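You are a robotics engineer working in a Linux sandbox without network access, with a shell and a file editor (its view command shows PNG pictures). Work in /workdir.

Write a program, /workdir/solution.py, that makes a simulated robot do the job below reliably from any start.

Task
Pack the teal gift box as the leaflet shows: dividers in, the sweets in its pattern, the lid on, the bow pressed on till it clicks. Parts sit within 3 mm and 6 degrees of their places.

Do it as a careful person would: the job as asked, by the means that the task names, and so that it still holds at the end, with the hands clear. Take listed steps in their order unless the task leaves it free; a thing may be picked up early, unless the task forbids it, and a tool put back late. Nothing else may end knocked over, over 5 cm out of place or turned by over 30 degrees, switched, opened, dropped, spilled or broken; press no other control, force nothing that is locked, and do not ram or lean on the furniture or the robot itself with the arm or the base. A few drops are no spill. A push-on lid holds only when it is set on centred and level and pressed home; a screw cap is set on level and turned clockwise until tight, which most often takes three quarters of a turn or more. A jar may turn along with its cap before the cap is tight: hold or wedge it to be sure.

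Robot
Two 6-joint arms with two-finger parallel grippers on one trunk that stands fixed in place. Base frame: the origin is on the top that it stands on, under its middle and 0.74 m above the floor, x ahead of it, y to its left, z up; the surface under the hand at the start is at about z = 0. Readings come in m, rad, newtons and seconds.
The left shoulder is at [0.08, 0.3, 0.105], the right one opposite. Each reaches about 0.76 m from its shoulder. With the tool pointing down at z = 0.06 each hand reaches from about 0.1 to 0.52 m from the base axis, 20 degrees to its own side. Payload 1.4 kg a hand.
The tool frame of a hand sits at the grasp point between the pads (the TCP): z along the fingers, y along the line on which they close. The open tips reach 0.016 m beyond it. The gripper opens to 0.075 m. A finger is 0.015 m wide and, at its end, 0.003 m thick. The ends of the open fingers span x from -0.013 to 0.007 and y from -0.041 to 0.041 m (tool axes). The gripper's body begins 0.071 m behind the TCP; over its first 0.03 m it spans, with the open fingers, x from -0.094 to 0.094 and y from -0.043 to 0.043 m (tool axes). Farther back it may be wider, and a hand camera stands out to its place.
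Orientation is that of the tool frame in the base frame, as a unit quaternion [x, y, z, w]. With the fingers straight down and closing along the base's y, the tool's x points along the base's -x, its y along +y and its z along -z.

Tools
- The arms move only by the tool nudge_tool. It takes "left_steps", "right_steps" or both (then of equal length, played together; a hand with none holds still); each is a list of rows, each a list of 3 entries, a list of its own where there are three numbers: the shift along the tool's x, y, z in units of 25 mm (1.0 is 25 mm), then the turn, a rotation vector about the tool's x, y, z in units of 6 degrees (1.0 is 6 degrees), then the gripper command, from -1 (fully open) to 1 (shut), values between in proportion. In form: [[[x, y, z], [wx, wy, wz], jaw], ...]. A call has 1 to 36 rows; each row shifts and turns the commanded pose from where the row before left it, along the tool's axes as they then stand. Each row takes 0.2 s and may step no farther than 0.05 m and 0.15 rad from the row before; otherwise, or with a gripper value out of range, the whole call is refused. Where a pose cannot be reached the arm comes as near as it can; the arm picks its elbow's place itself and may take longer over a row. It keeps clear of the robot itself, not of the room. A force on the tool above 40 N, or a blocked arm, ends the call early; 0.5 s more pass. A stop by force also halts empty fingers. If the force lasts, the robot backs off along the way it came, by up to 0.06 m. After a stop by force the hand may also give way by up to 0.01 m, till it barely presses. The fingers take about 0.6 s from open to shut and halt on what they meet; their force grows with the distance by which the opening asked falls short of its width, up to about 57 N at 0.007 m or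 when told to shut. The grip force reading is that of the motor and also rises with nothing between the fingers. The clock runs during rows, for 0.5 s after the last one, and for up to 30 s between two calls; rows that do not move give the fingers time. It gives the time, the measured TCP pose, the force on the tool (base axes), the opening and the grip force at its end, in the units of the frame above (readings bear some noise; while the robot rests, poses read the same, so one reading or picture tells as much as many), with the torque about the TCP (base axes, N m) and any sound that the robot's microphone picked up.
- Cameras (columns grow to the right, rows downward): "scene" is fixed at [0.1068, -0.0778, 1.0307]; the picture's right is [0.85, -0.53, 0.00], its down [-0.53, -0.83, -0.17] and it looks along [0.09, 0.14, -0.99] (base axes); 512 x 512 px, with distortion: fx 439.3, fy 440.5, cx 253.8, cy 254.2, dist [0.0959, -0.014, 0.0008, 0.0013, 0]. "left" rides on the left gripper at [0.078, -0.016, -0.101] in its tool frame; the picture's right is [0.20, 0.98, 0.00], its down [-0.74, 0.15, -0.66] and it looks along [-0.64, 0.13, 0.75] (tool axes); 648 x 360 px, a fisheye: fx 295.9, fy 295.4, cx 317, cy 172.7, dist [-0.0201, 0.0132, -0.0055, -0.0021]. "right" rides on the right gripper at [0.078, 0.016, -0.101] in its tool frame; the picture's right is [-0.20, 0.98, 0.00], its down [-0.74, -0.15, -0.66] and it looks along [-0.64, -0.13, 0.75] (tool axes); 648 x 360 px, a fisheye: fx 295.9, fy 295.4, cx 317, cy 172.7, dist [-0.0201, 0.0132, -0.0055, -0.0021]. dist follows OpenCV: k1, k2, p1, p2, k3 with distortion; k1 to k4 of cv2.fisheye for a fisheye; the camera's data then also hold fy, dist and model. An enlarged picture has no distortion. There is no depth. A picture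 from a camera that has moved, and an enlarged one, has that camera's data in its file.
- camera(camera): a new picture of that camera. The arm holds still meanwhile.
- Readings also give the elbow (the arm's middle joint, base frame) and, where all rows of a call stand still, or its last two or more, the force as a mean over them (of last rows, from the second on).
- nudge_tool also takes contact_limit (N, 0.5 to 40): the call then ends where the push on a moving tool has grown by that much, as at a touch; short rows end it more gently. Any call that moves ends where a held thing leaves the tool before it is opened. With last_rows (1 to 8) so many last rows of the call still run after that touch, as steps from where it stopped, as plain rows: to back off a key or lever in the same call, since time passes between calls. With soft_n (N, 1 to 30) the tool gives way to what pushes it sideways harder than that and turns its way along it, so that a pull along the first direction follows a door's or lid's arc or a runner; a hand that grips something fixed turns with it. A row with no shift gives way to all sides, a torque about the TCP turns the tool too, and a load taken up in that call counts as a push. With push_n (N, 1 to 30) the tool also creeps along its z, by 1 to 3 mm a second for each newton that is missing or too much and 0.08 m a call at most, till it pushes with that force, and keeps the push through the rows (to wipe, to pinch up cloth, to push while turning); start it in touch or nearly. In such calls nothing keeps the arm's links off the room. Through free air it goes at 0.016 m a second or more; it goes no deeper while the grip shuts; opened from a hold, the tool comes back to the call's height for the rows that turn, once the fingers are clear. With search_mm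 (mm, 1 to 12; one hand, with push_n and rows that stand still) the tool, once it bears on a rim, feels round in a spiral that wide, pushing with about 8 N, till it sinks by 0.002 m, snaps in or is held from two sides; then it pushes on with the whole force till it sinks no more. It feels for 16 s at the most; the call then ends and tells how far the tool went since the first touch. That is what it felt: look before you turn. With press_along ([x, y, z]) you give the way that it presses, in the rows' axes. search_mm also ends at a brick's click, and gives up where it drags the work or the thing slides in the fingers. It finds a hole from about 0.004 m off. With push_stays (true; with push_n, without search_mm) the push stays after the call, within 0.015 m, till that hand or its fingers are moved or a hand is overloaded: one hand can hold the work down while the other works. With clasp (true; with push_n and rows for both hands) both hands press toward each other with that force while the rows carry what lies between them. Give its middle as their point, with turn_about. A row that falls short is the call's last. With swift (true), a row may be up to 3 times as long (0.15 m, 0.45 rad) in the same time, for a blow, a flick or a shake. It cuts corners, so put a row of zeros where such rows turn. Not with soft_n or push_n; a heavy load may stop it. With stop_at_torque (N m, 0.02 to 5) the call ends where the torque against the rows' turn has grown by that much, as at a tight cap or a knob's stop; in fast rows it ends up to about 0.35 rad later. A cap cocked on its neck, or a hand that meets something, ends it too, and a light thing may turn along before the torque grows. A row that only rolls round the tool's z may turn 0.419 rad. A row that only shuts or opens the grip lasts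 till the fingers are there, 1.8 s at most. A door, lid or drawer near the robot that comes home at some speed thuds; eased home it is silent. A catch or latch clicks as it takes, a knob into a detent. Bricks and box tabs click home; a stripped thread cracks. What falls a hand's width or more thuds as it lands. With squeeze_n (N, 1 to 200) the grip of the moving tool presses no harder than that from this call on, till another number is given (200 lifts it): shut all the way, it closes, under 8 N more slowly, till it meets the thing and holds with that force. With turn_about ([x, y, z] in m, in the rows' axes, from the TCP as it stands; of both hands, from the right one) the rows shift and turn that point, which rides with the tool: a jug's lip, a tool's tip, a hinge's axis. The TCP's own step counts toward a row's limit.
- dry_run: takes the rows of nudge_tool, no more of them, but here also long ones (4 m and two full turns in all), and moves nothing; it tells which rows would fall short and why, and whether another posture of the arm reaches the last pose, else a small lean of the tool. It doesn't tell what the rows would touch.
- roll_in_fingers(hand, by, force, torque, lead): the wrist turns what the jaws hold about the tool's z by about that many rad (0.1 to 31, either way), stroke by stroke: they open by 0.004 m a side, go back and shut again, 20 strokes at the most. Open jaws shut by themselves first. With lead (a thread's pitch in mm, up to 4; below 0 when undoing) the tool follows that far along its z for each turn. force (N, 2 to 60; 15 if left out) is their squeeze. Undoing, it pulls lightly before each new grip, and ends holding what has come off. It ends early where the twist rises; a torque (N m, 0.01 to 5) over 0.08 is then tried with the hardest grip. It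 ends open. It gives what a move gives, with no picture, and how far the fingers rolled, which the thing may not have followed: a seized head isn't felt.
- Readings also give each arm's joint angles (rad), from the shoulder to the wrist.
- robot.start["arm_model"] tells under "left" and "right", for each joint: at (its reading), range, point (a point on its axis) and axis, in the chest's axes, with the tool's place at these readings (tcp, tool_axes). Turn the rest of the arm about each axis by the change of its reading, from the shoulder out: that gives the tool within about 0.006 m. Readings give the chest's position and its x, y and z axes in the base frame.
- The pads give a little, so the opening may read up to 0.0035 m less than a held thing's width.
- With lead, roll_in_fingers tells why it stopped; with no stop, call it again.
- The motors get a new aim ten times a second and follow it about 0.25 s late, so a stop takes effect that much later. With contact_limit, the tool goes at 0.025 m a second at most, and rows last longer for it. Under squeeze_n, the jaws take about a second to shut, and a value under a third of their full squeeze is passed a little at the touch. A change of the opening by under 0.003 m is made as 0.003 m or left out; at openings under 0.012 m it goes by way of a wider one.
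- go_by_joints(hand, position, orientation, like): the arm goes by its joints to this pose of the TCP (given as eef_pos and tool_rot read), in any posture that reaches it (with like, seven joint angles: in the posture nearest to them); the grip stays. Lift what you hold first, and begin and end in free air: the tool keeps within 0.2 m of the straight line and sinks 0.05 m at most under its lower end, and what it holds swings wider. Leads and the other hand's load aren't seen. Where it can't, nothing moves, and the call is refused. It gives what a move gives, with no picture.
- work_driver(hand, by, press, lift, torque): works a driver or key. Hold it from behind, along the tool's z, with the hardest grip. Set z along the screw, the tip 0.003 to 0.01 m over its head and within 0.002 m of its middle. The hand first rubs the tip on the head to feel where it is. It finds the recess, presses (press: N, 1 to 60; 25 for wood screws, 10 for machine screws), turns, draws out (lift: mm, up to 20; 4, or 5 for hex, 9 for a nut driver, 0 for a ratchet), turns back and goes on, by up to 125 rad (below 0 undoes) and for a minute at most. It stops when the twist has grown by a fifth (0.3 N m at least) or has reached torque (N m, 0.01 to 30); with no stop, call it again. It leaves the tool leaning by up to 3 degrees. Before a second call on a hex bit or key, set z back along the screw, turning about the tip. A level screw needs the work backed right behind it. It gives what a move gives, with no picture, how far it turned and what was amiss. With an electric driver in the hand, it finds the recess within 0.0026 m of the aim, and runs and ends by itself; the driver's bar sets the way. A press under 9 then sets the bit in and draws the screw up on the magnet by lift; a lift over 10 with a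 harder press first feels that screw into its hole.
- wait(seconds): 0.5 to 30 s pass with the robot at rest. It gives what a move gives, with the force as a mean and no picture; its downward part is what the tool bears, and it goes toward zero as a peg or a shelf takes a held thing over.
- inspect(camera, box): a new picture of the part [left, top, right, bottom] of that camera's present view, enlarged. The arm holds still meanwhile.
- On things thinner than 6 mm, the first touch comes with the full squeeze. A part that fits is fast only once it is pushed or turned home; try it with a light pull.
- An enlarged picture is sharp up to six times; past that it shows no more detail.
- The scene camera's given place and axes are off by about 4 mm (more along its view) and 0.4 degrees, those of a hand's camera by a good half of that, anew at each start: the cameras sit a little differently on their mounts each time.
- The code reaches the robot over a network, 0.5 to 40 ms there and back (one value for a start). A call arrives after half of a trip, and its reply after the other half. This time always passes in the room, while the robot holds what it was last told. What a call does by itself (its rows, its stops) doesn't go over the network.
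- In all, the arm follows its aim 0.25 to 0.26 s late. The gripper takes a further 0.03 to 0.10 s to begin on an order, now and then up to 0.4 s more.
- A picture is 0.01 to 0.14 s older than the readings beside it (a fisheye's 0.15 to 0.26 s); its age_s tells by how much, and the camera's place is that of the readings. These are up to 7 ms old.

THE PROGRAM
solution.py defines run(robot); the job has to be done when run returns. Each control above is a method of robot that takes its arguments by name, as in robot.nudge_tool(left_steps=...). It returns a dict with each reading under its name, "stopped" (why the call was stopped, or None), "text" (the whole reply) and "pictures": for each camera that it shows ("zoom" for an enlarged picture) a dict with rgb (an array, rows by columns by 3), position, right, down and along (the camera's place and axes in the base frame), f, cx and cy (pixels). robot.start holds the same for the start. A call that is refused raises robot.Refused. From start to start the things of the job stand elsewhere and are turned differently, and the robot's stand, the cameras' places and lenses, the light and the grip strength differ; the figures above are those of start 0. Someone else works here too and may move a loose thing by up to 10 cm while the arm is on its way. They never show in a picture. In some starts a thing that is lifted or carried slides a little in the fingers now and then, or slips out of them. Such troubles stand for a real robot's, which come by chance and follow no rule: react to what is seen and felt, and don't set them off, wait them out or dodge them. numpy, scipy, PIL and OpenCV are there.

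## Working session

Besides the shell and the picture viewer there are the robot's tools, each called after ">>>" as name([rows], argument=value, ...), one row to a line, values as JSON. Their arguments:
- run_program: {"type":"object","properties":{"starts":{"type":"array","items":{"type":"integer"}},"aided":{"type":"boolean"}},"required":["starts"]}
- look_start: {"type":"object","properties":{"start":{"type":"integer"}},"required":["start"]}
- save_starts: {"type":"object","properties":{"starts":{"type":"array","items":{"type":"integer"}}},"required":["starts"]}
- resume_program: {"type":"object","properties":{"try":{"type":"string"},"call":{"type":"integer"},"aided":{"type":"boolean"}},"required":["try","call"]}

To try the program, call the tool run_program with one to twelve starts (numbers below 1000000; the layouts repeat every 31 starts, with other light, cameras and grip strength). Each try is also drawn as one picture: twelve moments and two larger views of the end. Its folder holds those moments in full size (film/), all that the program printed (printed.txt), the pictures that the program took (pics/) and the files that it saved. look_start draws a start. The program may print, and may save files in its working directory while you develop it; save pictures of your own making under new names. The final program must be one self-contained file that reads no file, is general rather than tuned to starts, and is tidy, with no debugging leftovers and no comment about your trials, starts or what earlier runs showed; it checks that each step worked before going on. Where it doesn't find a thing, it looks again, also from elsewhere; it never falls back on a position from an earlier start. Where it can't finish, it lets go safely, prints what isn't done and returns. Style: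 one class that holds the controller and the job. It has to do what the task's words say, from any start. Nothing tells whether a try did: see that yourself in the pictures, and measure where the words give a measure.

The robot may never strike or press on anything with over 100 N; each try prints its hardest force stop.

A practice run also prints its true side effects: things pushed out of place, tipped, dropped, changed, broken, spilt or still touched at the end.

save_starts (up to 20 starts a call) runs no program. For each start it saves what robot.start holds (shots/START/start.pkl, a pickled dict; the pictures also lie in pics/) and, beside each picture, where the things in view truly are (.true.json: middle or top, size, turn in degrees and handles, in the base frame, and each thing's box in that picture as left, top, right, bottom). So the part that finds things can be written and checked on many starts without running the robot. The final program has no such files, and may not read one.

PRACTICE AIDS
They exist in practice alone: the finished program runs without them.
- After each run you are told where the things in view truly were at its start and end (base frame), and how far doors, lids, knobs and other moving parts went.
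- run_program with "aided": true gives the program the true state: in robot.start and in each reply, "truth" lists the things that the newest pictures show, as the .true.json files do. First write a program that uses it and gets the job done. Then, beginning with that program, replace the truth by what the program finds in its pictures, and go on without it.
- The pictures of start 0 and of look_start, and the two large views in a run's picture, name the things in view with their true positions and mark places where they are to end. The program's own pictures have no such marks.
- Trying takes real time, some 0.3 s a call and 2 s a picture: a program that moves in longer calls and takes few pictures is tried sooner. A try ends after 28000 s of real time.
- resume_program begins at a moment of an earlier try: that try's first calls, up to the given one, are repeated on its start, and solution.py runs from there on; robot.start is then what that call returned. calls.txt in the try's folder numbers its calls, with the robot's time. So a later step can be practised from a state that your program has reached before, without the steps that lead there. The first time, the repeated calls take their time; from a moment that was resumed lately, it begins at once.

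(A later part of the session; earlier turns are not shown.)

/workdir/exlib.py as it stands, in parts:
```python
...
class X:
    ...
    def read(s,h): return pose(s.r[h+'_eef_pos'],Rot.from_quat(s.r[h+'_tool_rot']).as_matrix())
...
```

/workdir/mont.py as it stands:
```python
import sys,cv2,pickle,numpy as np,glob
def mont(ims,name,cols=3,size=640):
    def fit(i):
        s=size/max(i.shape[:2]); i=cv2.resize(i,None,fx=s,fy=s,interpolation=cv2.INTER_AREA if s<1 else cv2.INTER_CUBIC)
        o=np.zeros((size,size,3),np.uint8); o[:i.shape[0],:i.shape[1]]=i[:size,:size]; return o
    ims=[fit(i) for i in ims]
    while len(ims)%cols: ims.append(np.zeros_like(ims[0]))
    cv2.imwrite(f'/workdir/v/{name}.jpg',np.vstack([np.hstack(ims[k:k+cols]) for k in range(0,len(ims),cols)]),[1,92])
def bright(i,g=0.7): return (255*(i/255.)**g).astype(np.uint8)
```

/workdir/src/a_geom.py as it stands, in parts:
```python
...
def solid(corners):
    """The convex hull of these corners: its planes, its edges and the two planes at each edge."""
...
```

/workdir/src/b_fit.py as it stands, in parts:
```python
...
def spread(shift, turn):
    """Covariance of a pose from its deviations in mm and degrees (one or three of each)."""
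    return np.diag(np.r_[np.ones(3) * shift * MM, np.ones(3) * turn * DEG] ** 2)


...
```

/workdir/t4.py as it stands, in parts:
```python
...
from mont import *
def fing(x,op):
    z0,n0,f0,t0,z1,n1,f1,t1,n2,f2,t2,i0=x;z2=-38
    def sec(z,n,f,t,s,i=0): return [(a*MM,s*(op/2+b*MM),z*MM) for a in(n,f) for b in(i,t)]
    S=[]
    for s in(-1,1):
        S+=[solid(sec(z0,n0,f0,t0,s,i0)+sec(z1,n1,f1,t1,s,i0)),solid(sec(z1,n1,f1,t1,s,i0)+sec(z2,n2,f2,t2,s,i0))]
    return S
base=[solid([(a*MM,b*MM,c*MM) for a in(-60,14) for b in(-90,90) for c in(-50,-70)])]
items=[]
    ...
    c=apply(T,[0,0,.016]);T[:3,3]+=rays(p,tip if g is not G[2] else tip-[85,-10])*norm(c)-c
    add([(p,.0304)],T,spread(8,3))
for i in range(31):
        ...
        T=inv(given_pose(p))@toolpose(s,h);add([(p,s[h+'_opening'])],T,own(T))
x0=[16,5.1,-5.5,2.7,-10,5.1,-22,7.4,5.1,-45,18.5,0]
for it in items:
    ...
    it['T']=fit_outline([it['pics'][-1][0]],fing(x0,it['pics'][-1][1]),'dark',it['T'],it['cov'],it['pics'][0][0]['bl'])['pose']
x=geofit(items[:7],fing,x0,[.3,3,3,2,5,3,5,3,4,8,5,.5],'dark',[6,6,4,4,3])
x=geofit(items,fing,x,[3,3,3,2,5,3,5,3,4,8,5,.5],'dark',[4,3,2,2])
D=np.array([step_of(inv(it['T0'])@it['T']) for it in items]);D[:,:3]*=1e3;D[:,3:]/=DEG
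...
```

View /workdir/v/a.jpg

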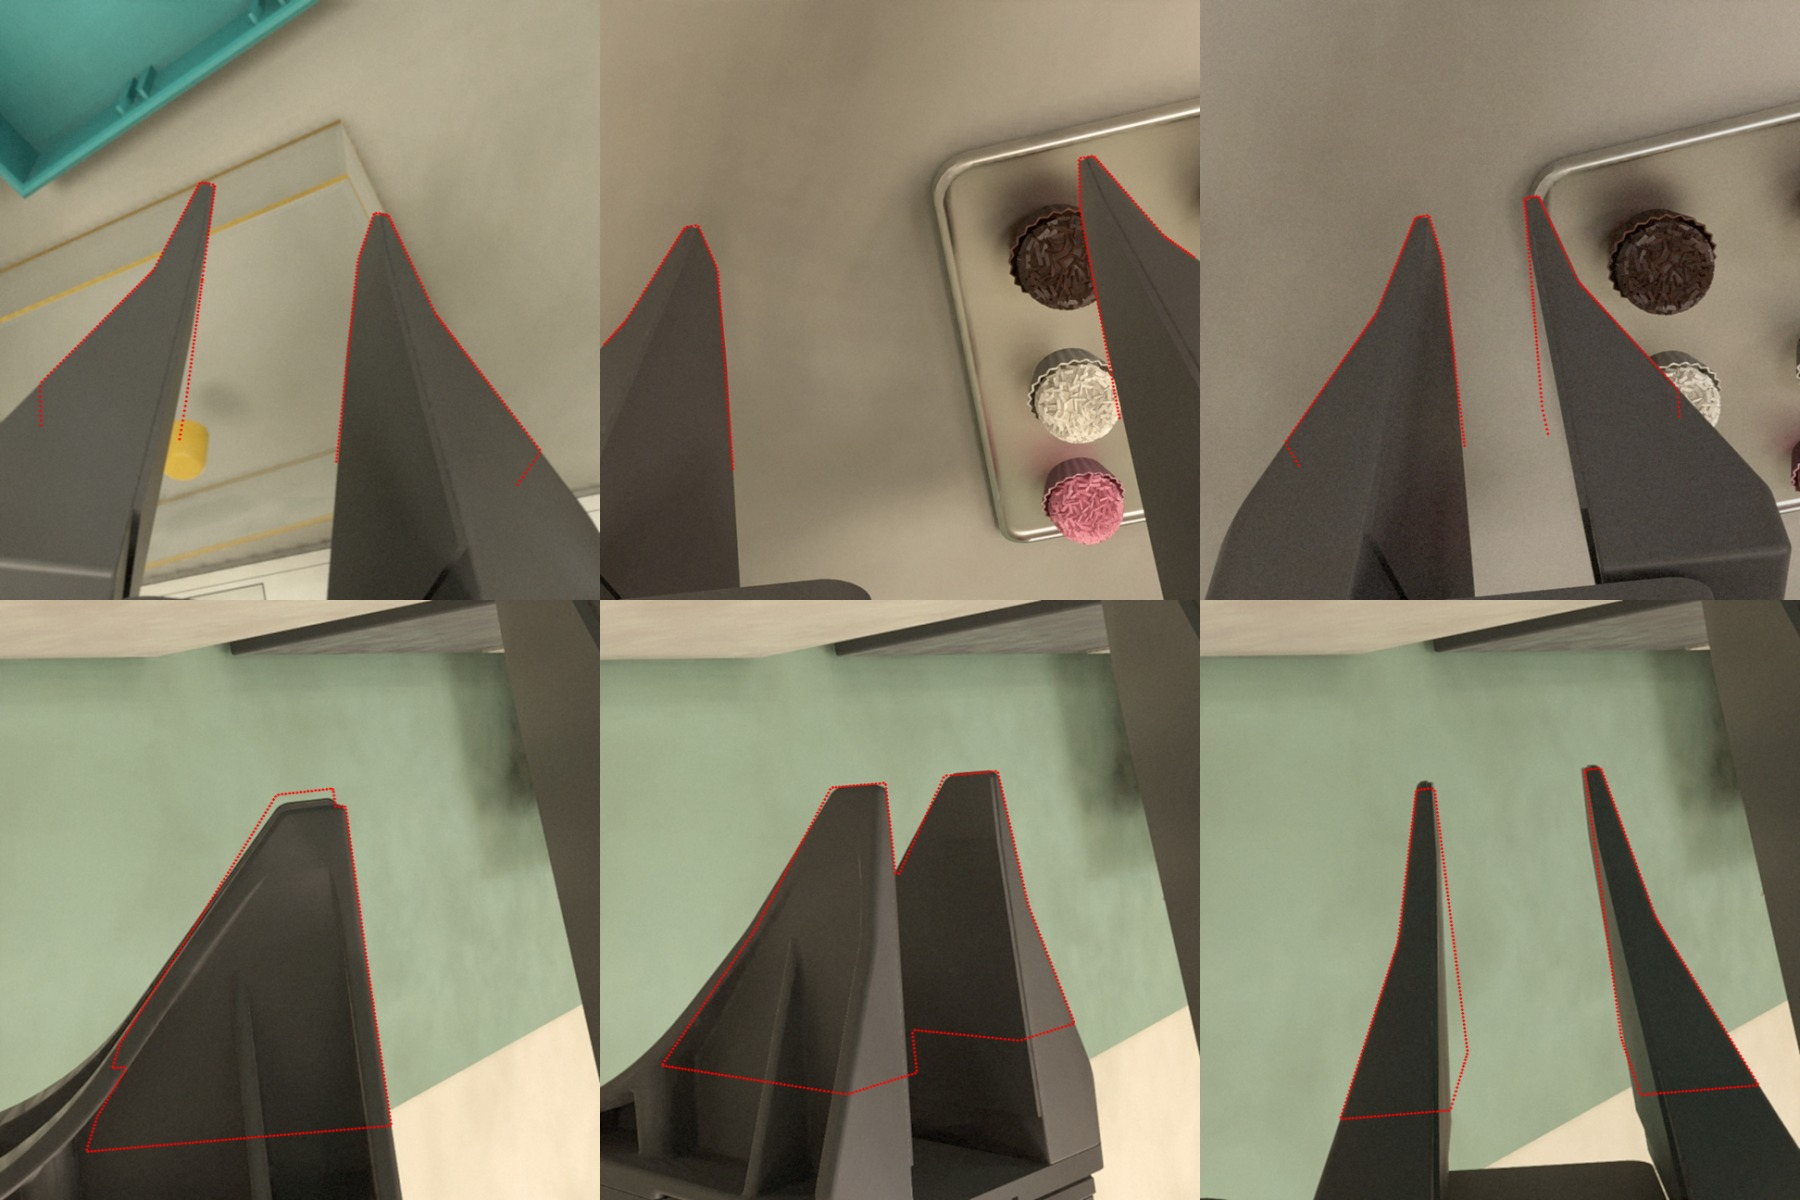

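```bash
cd /workdir; python3 - <<'E'
s=open('t4.py').read()
a=s.index('def fing');b=s.index('base=')
s=s[:a]+'''def fing(x,op):
    z0,n,f0,t0,z1,f1,t1,f2,t2,i0,i1,i2,c=x;z2=-38
    def sec(z,n,f,t,s,i=0): return [(a*MM,s*(op/2+b*MM),z*MM) for a in(n,f) for b in(i,t)]
    S=[]
    for s in(-1,1):
        S+=[solid(sec(z0,n-c,f0+c,t0-c*.7,s,i0)+sec(z0-1.2,n,f0-.5,t0,s,i0)+sec(z1,n,f1,t1,s,i1)),solid(sec(z1,n,f1,t1,s,i1)+sec(z2,n,f2,t2,s,i2))]
    return S
'''+s[b:]
s=s.replace("x0=[16,5.1,-5.5,2.7,-10,5.1,-22,7.4,5.1,-45,18.5,0]","x0=[15.5,6.2,-4,2.9,-12,-22,7.6,-45,18.3,0,0.8,1.5,.7]").replace("[.3,3,3,2,5,3,5,3,4,8,5,.5]","[.3,.3,3,2,5,5,3,8,5,.5,2,2,.3]").replace("[3,3,3,2,5,3,5,3,4,8,5,.5]","[3,3,3,2,5,5,3,8,5,.5,2,2,.3]").replace("[6,6,4,4,3]","[6,6,6,4,4,3,3,2]").replace("for c in(-50,-70)","for c in(-42,-70)").replace("spread(8,3)","spread(8,2)")
open('t4.py','w').write(s)
E
time python3 t4.py | tail -18
```

```text
4 [ 15.8    6.44  -4.96   2.93 -11.46 -23.     7.65 -45.6   18.75  -0.08   0.46   2.19   0.34] med 0.452
3 [ 15.76   6.42  -5.07   2.94 -11.43 -22.97   7.65 -45.59  18.76  -0.08   0.44   2.19   0.32] med 0.403
3 [ 15.73   6.31  -5.29   2.95 -11.43 -23.04   7.64 -45.68  18.76  -0.07   0.42   2.2    0.32] med 0.376
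2 [ 15.67   6.16  -5.48   2.94 -11.47 -23.24   7.62 -45.81  18.72  -0.07   0.39   2.18   0.35] med 0.339
sd [0.18 0.27 0.3  0.04 0.2  0.43 0.04 0.44 0.09 0.03 0.03 0.06 0.08]
4 [ 15.75   6.22  -5.59   2.9  -11.65 -24.58   7.62 -46.71  18.63  -0.01   0.32   2.23   0.43] med 0.403
3 [ 15.58   6.26  -5.61   2.87 -11.88 -25.58   7.6  -47.08  18.52   0.01   0.28   2.25   0.48] med 0.285
2 [ 15.46   6.32  -5.58   2.86 -12.01 -26.21   7.57 -47.14  18.45   0.02   0.25   2.26   0.49] med 0.243
2 [ 15.35   6.37  -5.52   2.85 -12.09 -26.83   7.55 -47.1   18.4    0.02   0.24   2.28   0.48] med 0.207
sd [0.21 0.19 0.22 0.03 0.22 0.31 0.04 0.37 0.09 0.02 0.02 0.07 0.06]
[[ 2.3   1.58 -1.52 -0.19  0.23 -0.12]
 [-0.84  1.13  3.21 -0.27 -0.33  0.15]
 [ 0.05 -0.89 -0.42 -0.26  0.04  0.07]
 [-3.4   0.85  1.42 -0.11  0.01  0.03]
 [-1.1   8.72  0.64  1.41  2.1   1.97]
 [-9.55  2.01  0.11 -3.72 -1.    2.89]
 [ 6.9  -3.64  0.46  2.24  3.96  2.01]] 
mean [-0.06  0.46  0.09  0.02 -0.   -0.02] [ 0.12 -0.24 -0.19 -0.    0.    0.01] sd [1.95 1.51 1.36 0.05 0.03 0.04] [0.29, 0.3, 0.4, 0.37, 0.27, 0.58, 0.35, 0.14, 0.08, 0.21, 0.26, 0.11]
real	0m42.459s
user	0m46.148s
sys	0m0.611s
```

View /workdir/v/a.jpg

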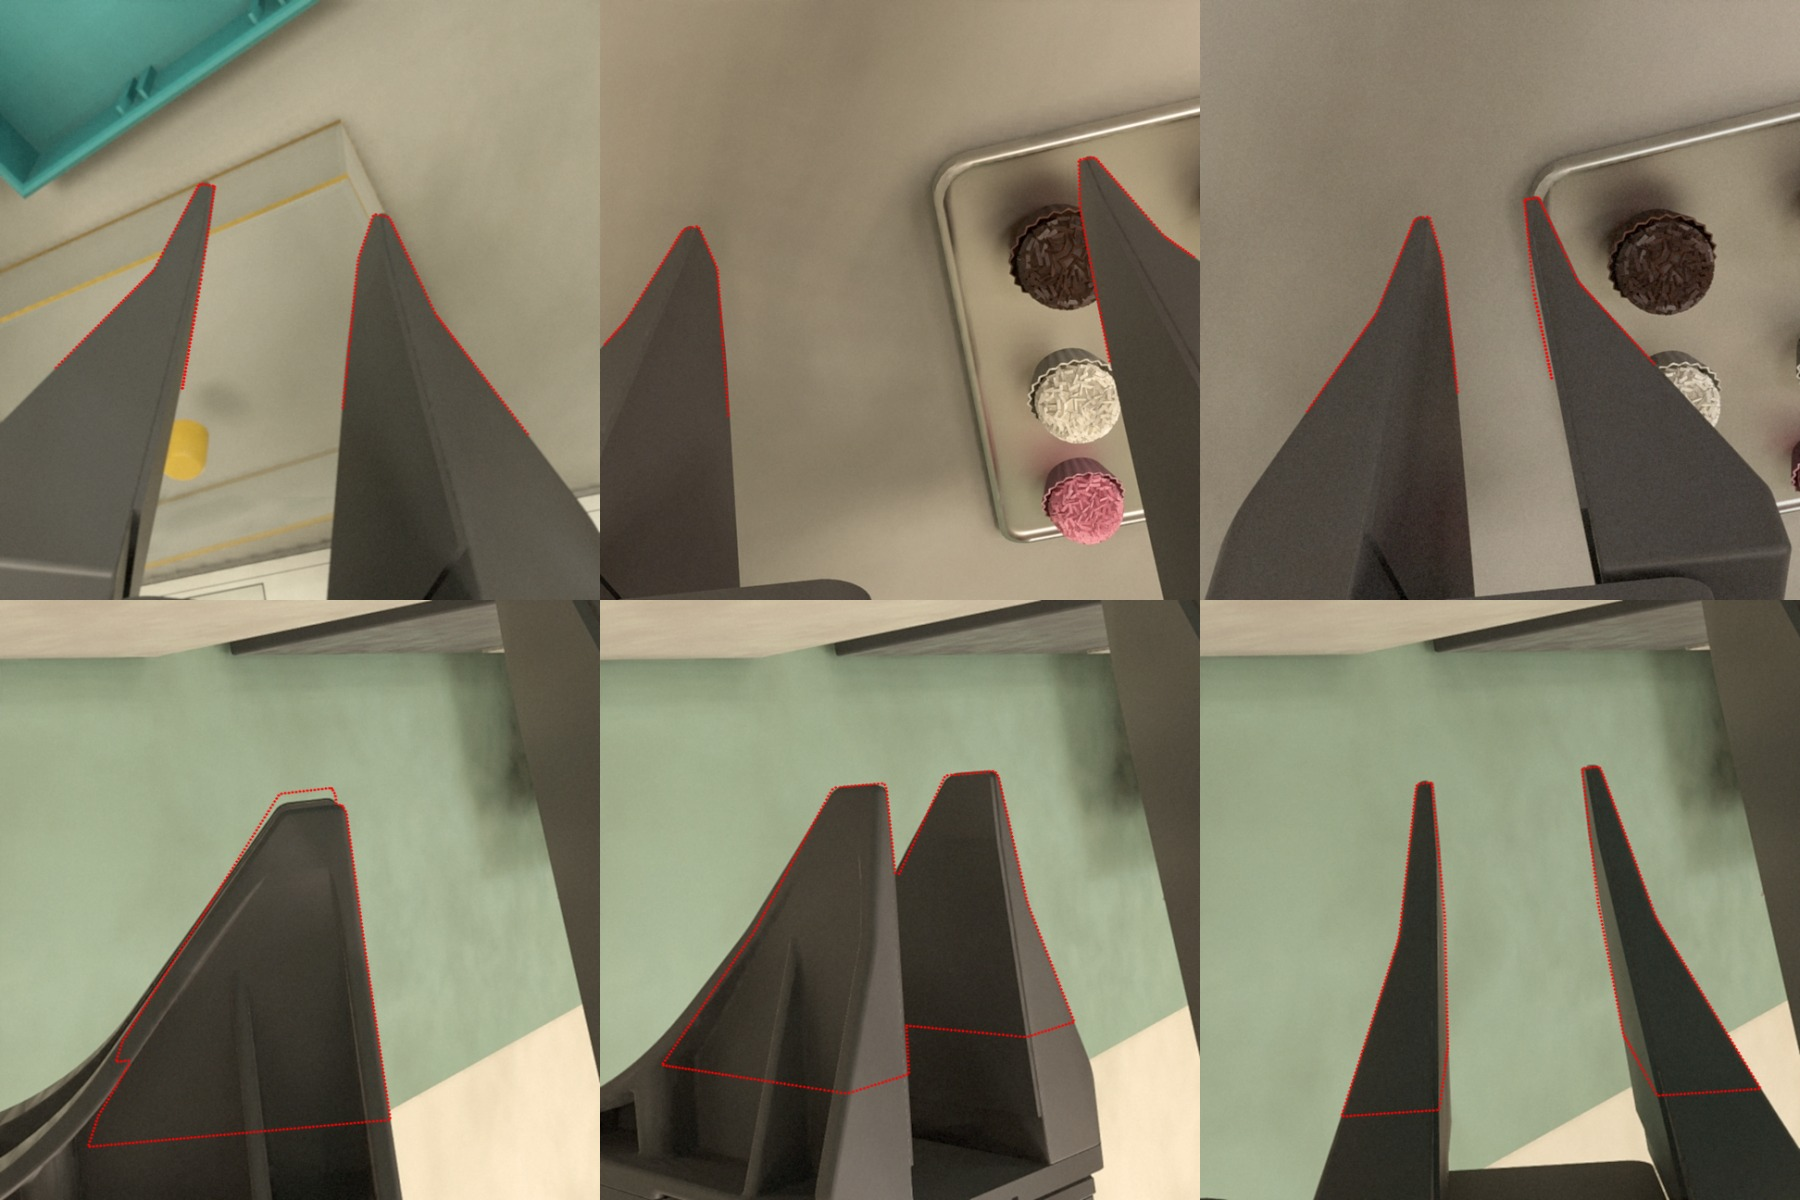

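```bash
cd /workdir; ls -la; ls runs; wc -l src/*.py *.py
```

```text
total 96
drwxr-xr-x  8 agent agent 4096 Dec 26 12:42 .
drwxr-xr-x 22 root  root  4096 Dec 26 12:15 ..
-rw-r--r--  1 agent agent 1082 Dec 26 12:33 Ts.pkl
-rw-r--r--  1 agent agent 3461 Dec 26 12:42 bx0.py
-rw-r--r--  1 agent agent 1033 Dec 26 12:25 e1.py
-rw-r--r--  1 agent agent 1437 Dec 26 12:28 e2.py
-rw-r--r--  1 agent agent 1474 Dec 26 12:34 e3.py
-rw-r--r--  1 agent agent 1142 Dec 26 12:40 e4.py
-rw-r--r--  1 agent agent 2444 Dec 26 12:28 exlib.py
-rw-r--r--  1 agent agent 1245 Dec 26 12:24 kin.py
-rw-r--r--  1 agent agent  635 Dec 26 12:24 lay.py
-rw-r--r--  1 agent agent  579 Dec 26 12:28 mont.py
drwxr-xr-x  2 agent agent 4096 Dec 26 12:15 pics
drwxr-xr-x  8 agent agent 4096 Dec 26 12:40 runs
drwxr-xr-x 33 agent agent 4096 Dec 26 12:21 shots
-rw-r--r--  1 agent agent 3586 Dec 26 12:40 solution.py
drwxr-xr-x  2 agent agent 4096 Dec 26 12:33 src
drwxr-xr-x  3 agent agent 4096 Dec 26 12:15 start0
-rw-r--r--  1 agent agent 1012 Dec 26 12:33 t1.py
-rw-r--r--  1 agent agent 1334 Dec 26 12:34 t2.py
-rw-r--r--  1 agent agent 1540 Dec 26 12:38 t3.py
-rw-r--r--  1 agent agent 2495 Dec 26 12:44 t4.py
drwxr-xr-x  2 agent agent 4096 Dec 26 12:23 v
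003_start2
004_start2
005_start2
006_start2
006_start33
007_start2
  210 src/a_geom.py
  138 src/b_fit.py
   61 bx0.py
   20 e1.py
   24 e2.py
   25 e3.py
   21 e4.py
   40 exlib.py
   26 kin.py
   13 lay.py
    9 mont.py
   61 solution.py
   22 t1.py
   25 t2.py
   27 t3.py
   44 t4.py
  766 total
```

```bash
cd /workdir; cat src/a_geom.py src/b_fit.py
```

```text
"""Packs the gift box: dividers, sweets, lid and bow, guided by the hand cameras."""
import itertools

import cv2
import numpy as np
from scipy import ndimage, optimize
from scipy.spatial import ConvexHull
from scipy.spatial.transform import Rotation

MM = 0.001
DEG = np.pi / 180
UP = np.array([0.0, 0.0, 1.0])


# ---------------------------------------------------------------- poses

def pose(position=(0, 0, 0), turn=(0, 0, 0)):
    """A 4x4 pose from a position and a rotation vector or matrix."""
    T = np.eye(4)
    turn = np.array(turn, float)
    T[:3, :3] = turn if turn.ndim == 2 else cv2.Rodrigues(turn)[0]
    T[:3, 3] = position
    return T


def inv(T):
    return pose(-T[:3, :3].T @ T[:3, 3], T[:3, :3].T)


def apply(T, points):
    return np.asarray(points) @ T[:3, :3].T + T[:3, 3]


def rotvec(R):
    return Rotation.from_matrix(R[:3, :3]).as_rotvec()


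def gap(A, B):
    """Shift and turn that lead from pose B to pose A, in their common frame."""
    return np.r_[A[:3, 3] - B[:3, 3], rotvec(A[:3, :3] @ B[:3, :3].T)]


def moved(T, step):
    """The pose T shifted and turned about its own origin, along the outer frame's axes."""
    step = np.r_[step, np.zeros(6 - len(step))]
    return pose(T[:3, 3] + step[:3], pose(turn=step[3:])[:3, :3] @ T[:3, :3])


def raised(T, height):
    return moved(T, UP * height)


def flat(x, y, yaw=0.0, z=0.0):
    return pose((x, y, z), UP * yaw)


def yaw_of(T):
    return np.arctan2(T[1, 0], T[0, 0])


def wrap(angle, period=2 * np.pi):
    return (angle + period / 2) % period - period / 2


def norm(v):
    return np.linalg.norm(v, axis=-1)


def unit(v):
    return v / np.maximum(norm(v), 1e-12)[..., None]


# ---------------------------------------------------------------- cameras

def given_pose(picture):
    axes = np.column_stack([picture["right"], picture["down"], picture["along"]])
    return pose(picture["position"], Rotation.from_matrix(axes).as_matrix())


def lens_radius(picture, angle):
    """Distance from the picture's centre, in focal lengths, of a ray at this angle to the axis."""
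    if picture.get("model") == "fisheye":
        k, a = picture["dist"], angle ** 2
        return angle * (1 + a * (k[0] + a * (k[1] + a * (k[2] + a * k[3]))))
    return np.tan(angle)


def radial_warp(picture, xy):
    if picture.get("model") != "radial":
        return xy
    k1, k2, p1, p2, k3 = picture["dist"]
    x, y = xy[..., 0], xy[..., 1]
    r = np.minimum(x * x + y * y, 1.5)
    gain = 1 + r * (k1 + r * (k2 + r * k3))
    return np.stack([x * gain + 2 * p1 * x * y + p2 * (r + 2 * x * x),
                     y * gain + 2 * p2 * x * y + p1 * (r + 2 * y * y)], -1)


def project(picture, points):
    """Pixels of points given in the camera's frame."""
    points = np.asarray(points, float)
    angle = np.minimum(np.arctan2(norm(points[..., :2]), points[..., 2]), 1.4)
    xy = radial_warp(picture, unit(points[..., :2]) * lens_radius(picture, angle)[..., None])
    return xy * (picture["f"], picture.get("fy", picture["f"])) + (picture["cx"], picture["cy"])


def rays(picture, pixels):
    """Unit rays, in the camera's frame, through these pixels."""
    seen = np.asarray(pixels, float) - (picture["cx"], picture["cy"])
    seen = xy = seen / (picture["f"], picture.get("fy", picture["f"]))
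    for _ in range(6 if picture.get("model") == "radial" else 0):
        xy = xy + seen - radial_warp(picture, xy)
    radius = norm(xy)
    angle = np.arctan(radius)
    for _ in range(5 if picture.get("model") == "fisheye" else 0):
        angle = np.minimum(angle + radius - lens_radius(picture, angle), 1.4)
    return np.concatenate([unit(xy) * np.sin(angle)[..., None], np.cos(angle)[..., None]], -1)


def in_view(picture, pixels, margin=0):
    height, width = picture["rgb"].shape[:2]
    u, v = pixels[..., 0], pixels[..., 1]
    inside = (u >= margin) & (v >= margin) & (u <= width - 1 - margin) & (v <= height - 1 - margin)
    if picture.get("model") == "fisheye":
        inside &= np.hypot(u - picture["cx"], v - picture["cy"]) < 0.48 * width - margin
    return inside


def on_plane(picture, camera, pixels, height):
    """Where the rays through these pixels meet a level plane."""
    way = rays(picture, pixels) @ camera[:3, :3].T
    return camera[:3, 3] + way * ((height - camera[2, 3]) / np.minimum(way[..., 2], -1e-3))[..., None]


def sample(image, pixels):
    flat_pixels = np.asarray(pixels, np.float32).reshape(-1, 2)
    count = len(flat_pixels)
    grid = np.zeros((count // 1000 + 1, 1000, 2), np.float32)
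    grid.reshape(-1, 2)[:count] = flat_pixels
    values = cv2.remap(image, grid, None, cv2.INTER_LINEAR, borderMode=cv2.BORDER_REPLICATE)
    return values.reshape((-1,) + image.shape[2:])[:count].reshape(pixels.shape[:-1] + image.shape[2:])


# ---------------------------------------------------------------- solids

def solid(corners):
    """The convex hull of these corners: its planes, its edges and the two planes at each edge."""
    corners = np.array(corners, float)
    hull = ConvexHull(corners)
    edges, sides = [], []
    for face, neighbours in enumerate(hull.neighbors):
        for k, other in enumerate(neighbours):
            if other > face and hull.equations[face, :3] @ hull.equations[other, :3] < 0.99999:
                edges.append(corners[np.delete(hull.simplices[face], k)])
                sides.append(hull.equations[[face, other]])
    planes = hull.equations[np.unique(hull.equations.round(6), axis=0, return_index=True)[1]]
    return {"corners": corners[hull.vertices], "planes": planes,
            "edges": np.array(edges), "sides": np.array(sides)}


def placed(T, solids):
    back = inv(T)
    return [{"corners": apply(T, s["corners"]), "planes": s["planes"] @ back,
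             "edges": apply(T, s["edges"]), "sides": s["sides"] @ back} for s in solids]


def first_hit(solids, origin, ways):
    """How far each ray goes till it meets one of the solids (infinite where it meets none)."""
    best = np.full(len(ways), np.inf)
    for s in solids:
        slope = ways @ s["planes"][:, :3].T
        reach = -(s["planes"] @ np.r_[origin, 1]) / np.where(np.abs(slope) < 1e-12, 1e-12, slope)
        enter = np.where(slope < 0, reach, -np.inf).max(1)
        leave = np.where(slope < 0, np.inf, reach).min(1)
        best = np.where((enter < leave) & (enter > 0), np.minimum(best, enter), best)
    return best


def outline(picture, T, solids, blockers=(), spacing=4.0, clear=3.0):
    """Visible outline of solids at pose T in the camera's frame; blockers are in that frame too.

    Returns points in the solids' frame and the outward normals in the picture.
    """
    eye = inv(T)[:3, 3]
    edges = []
    for s in solids:
        facing = s["sides"] @ np.r_[eye, 1] > 0
        edges.append(s["edges"][facing[:, 0] != facing[:, 1]])
    edges = np.concatenate(edges)
    length = norm(np.diff(project(picture, apply(T, edges)), axis=1)[:, 0])
    counts = np.clip(np.round(length / spacing), 1, 400).astype(int)
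    index = np.repeat(np.arange(len(edges)), counts)
    share = (np.arange(len(index)) - np.repeat(np.cumsum(counts) - counts, counts) + 0.5) / counts[index]
    way = edges[index, 1] - edges[index, 0]
    points = edges[index, 0] + way * share[:, None]
    pixels = project(picture, apply(T, points))
    keep = in_view(picture, pixels, 4)
    points, pixels, way = points[keep], pixels[keep], way[keep]
    normals = unit(project(picture, apply(T, points + 1e-4 * unit(way))) - pixels)[:, ::-1] * (1, -1)

    def covered(offset):
        return np.isfinite(first_hit(solids, eye, rays(picture, pixels + offset * normals) @ T[:3, :3]))

    ahead, behind = covered(0.15), covered(-0.15)
    normals[ahead] *= -1
    keep = (ahead != behind) & ~covered(clear)
    depth = norm(points - eye)
    for offset in (-clear, 0, clear):
        keep &= first_hit(blockers, np.zeros(3), rays(picture, pixels + offset * normals)) > depth
    return points[keep], normals[keep]


# ---------------------------------------------------------------- fitting outlines

def tint(picture, name):
    """A map that is above zero where the picture has this colour."""
    maps = picture.setdefault("maps", {})
    if name not in maps:
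        rgb = picture["rgb"].astype(np.float32)
        red, green, blue = np.moveaxis(cv2.GaussianBlur(rgb, (0, 0), 0.7), 2, 0)
        if name == "rgb":
            maps[name] = rgb
        elif name == "teal":
            maps[name] = (0.6 * green + 0.4 * blue - red) / (green + red + 12) - 0.13
        elif name == "gold":
            maps[name] = np.minimum((green - blue) / (green + blue + 20) - 0.27,
                                    (green - 0.62 * red) / (red + 12))
        elif name == "red":
            maps[name] = (red - green) / (red + green + 12) - 0.4
        elif name == "dark":
            maps[name] = -np.log(red + green + 10)
    return maps[name]


def find_edges(picture, colour, pixels, normals, reach):
    """Per point, the offset along its normal at which the colour ends (nan where it does not)."""
    steps = np.arange(-reach - 2, reach + 2.1, 0.5)
    profile = sample(tint(picture, colour), pixels[:, None] + normals[:, None] * steps[:, None])
    drop = profile[:, :-7] - profile[:, 7:]
    middle = steps[3:-4] + 0.25
    if colour == "dark":
        ends = (drop > 0.2) & (drop >= 0.6 * drop.max(1, keepdims=True))
        ends &= drop >= ndimage.maximum_filter1d(drop, 5, axis=1)
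    else:
        ends = (drop > 0.1) & (profile[:, 3:-4] > 0) & (profile[:, 4:-3] <= 0)
    offset = middle[np.where(ends, np.abs(middle), 1e6).argmin(1)]
    window = np.arange(-2.5, 2.6, 0.5)
    along = normals[:, ::-1] * (1, -1)
    for _ in range(2):
        spots = pixels[:, None] + normals[:, None] * (offset[:, None] + window)[..., None]
        rgb = sum(sample(tint(picture, "rgb"), spots + k * along[:, None]) for k in (-1, 0, 1))
        inside, outside = rgb[:, :2].mean(1), rgb[:, -2:].mean(1)
        contrast = inside - outside
        if colour != "dark":
            grey = unit(outside + 1)
            contrast = contrast - 0.8 * grey * (contrast * grey).sum(1, keepdims=True)
        share = ((rgb - outside[:, None]) * contrast[:, None]).sum(2)
        share /= np.maximum(((inside - outside) * contrast).sum(1), 1)[:, None]
        offset = offset + np.clip(0.5 * np.clip(share, -0.1, 1.1).sum(1) - 2.75, -1.5, 1.5)
    good = ends.any(1) & in_view(picture, pixels + normals * offset[:, None], 3)
    return np.where(good, offset, np.nan)


def adjoint(T):
    """Maps a small step given in the inner frame of T to the same step in its outer frame."""
    R = T[:3, :3]
    return np.block([[R, np.cross(T[:3, 3], R.T).T], [np.zeros((3, 3)), R]])


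def spread(shift, turn):
    """Covariance of a pose from its deviations in mm and degrees (one or three of each)."""
    return np.diag(np.r_[np.ones(3) * shift * MM, np.ones(3) * turn * DEG] ** 2)


def step_of(T):
    return np.r_[T[:3, 3], rotvec(T)]


def stepped(T, step):
    return T @ pose(step[:3], step[3:])


def pixel_slopes(picture, T, points, normals):
    """How far each point moves along its normal for each small step of the pose T."""
    base = project(picture, apply(T, points))
    moves = [project(picture, apply(stepped(T, 1e-5 * e), points)) - base for e in np.eye(6)]
    return np.stack([(m * normals).sum(1) for m in moves], 1) / 1e-5


def fit_outline(pictures, solids, colour, guess, covariance, blockers=(), reaches=(8, 5, 3, 2), search=True):
    """Pose of solids in the frame of a camera, from the edges of their colour in its pictures.

    The reaches are in pixels of the first picture, which is the widest.
    """
    T = search_outline(pictures[0], solids, colour, guess, covariance, blockers) if search else guess
    prior = np.linalg.inv(covariance)
    information, share, count = np.zeros((6, 6)), 0.0, 0
    for reach in reaches:
        found, expected = [], 0
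        for picture in pictures:
            zoom = picture["f"] / pictures[0]["f"]
            points, normals = outline(picture, T, solids, blockers, 4.0 * zoom ** 0.5)
            if len(points) < 3:
                continue
            pixels = project(picture, apply(T, points))
            offset = find_edges(picture, colour, pixels, normals, reach * zoom)
            good = np.isfinite(offset)
            expected += len(points)
            aims = pixels[good] + normals[good] * offset[good, None]
            found.append((picture, points[good], normals[good], aims, zoom ** 0.5))
        if sum(len(f[1]) for f in found) < 6:
            return {"pose": guess, "share": 0.0, "count": 0, "information": np.zeros((6, 6))}
        for scale in np.array([0.6, 0.4, 0.25, 0.2]) * reach:
            slopes = np.concatenate([pixel_slopes(p, T, x, n) / z for p, x, n, _, z in found])
            miss = np.concatenate([((a - project(p, apply(T, x))) * n).sum(1) / z for p, x, n, a, z in found])
            weight = 1 / (1 + (miss / scale) ** 2) ** 2 / (0.6 + 0.5 * scale) ** 2
            information = slopes.T @ (slopes * weight[:, None])
            pull = slopes.T @ (weight * miss) - prior @ step_of(inv(guess) @ T)
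            T = stepped(T, np.linalg.solve(information + prior, pull))
        count = int((np.abs(miss) < 1.0).sum())
        share = count / expected
    return {"pose": T, "share": share, "count": count, "information": information, "miss": miss}


def search_outline(picture, solids, colour, guess, covariance, blockers=(), tries=3000):
    """The pose, among those that the covariance allows, whose outline suits the picture best."""
    random = np.random.default_rng(1)
    shade = tint(picture, colour)
    if colour != "dark":
        shade = np.clip(shade, -0.1, 0.1) * 2
    root, centre, T = np.linalg.cholesky(covariance), np.zeros(6), guess
    for width, blur in ((1.0, 2.0), (0.5, 1.5), (0.25, 1.0), (0.1, 0.7)):
        points, normals = outline(picture, T, solids, blockers, 6.0)
        if len(points) < 6:
            break
        keep = random.permutation(len(points))[:120]
        points, normals = points[keep], normals[keep]
        base = project(picture, apply(T, points))
        slopes = np.stack([project(picture, apply(stepped(T, 1e-5 * e), points)) - base for e in np.eye(6)])
        draws = random.normal(size=(tries, 6)) * width * random.uniform(0.3, 1.3, (tries, 1))
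        draws[0] = 0
        pixels = base + np.tensordot(draws @ root.T, slopes / 1e-5, 1)
        soft = cv2.GaussianBlur(shade, (0, 0), blur)
        drop = sample(soft, pixels - 1.5 * blur * normals) - sample(soft, pixels + 1.5 * blur * normals)
        score = (np.clip(drop, -0.1, 0.3) * in_view(picture, pixels)).mean(1)
        centre = centre + draws[np.argmax(score - 0.001 * ((draws + centre) ** 2).sum(1))]
        T = stepped(guess, root @ centre)
    return T
```

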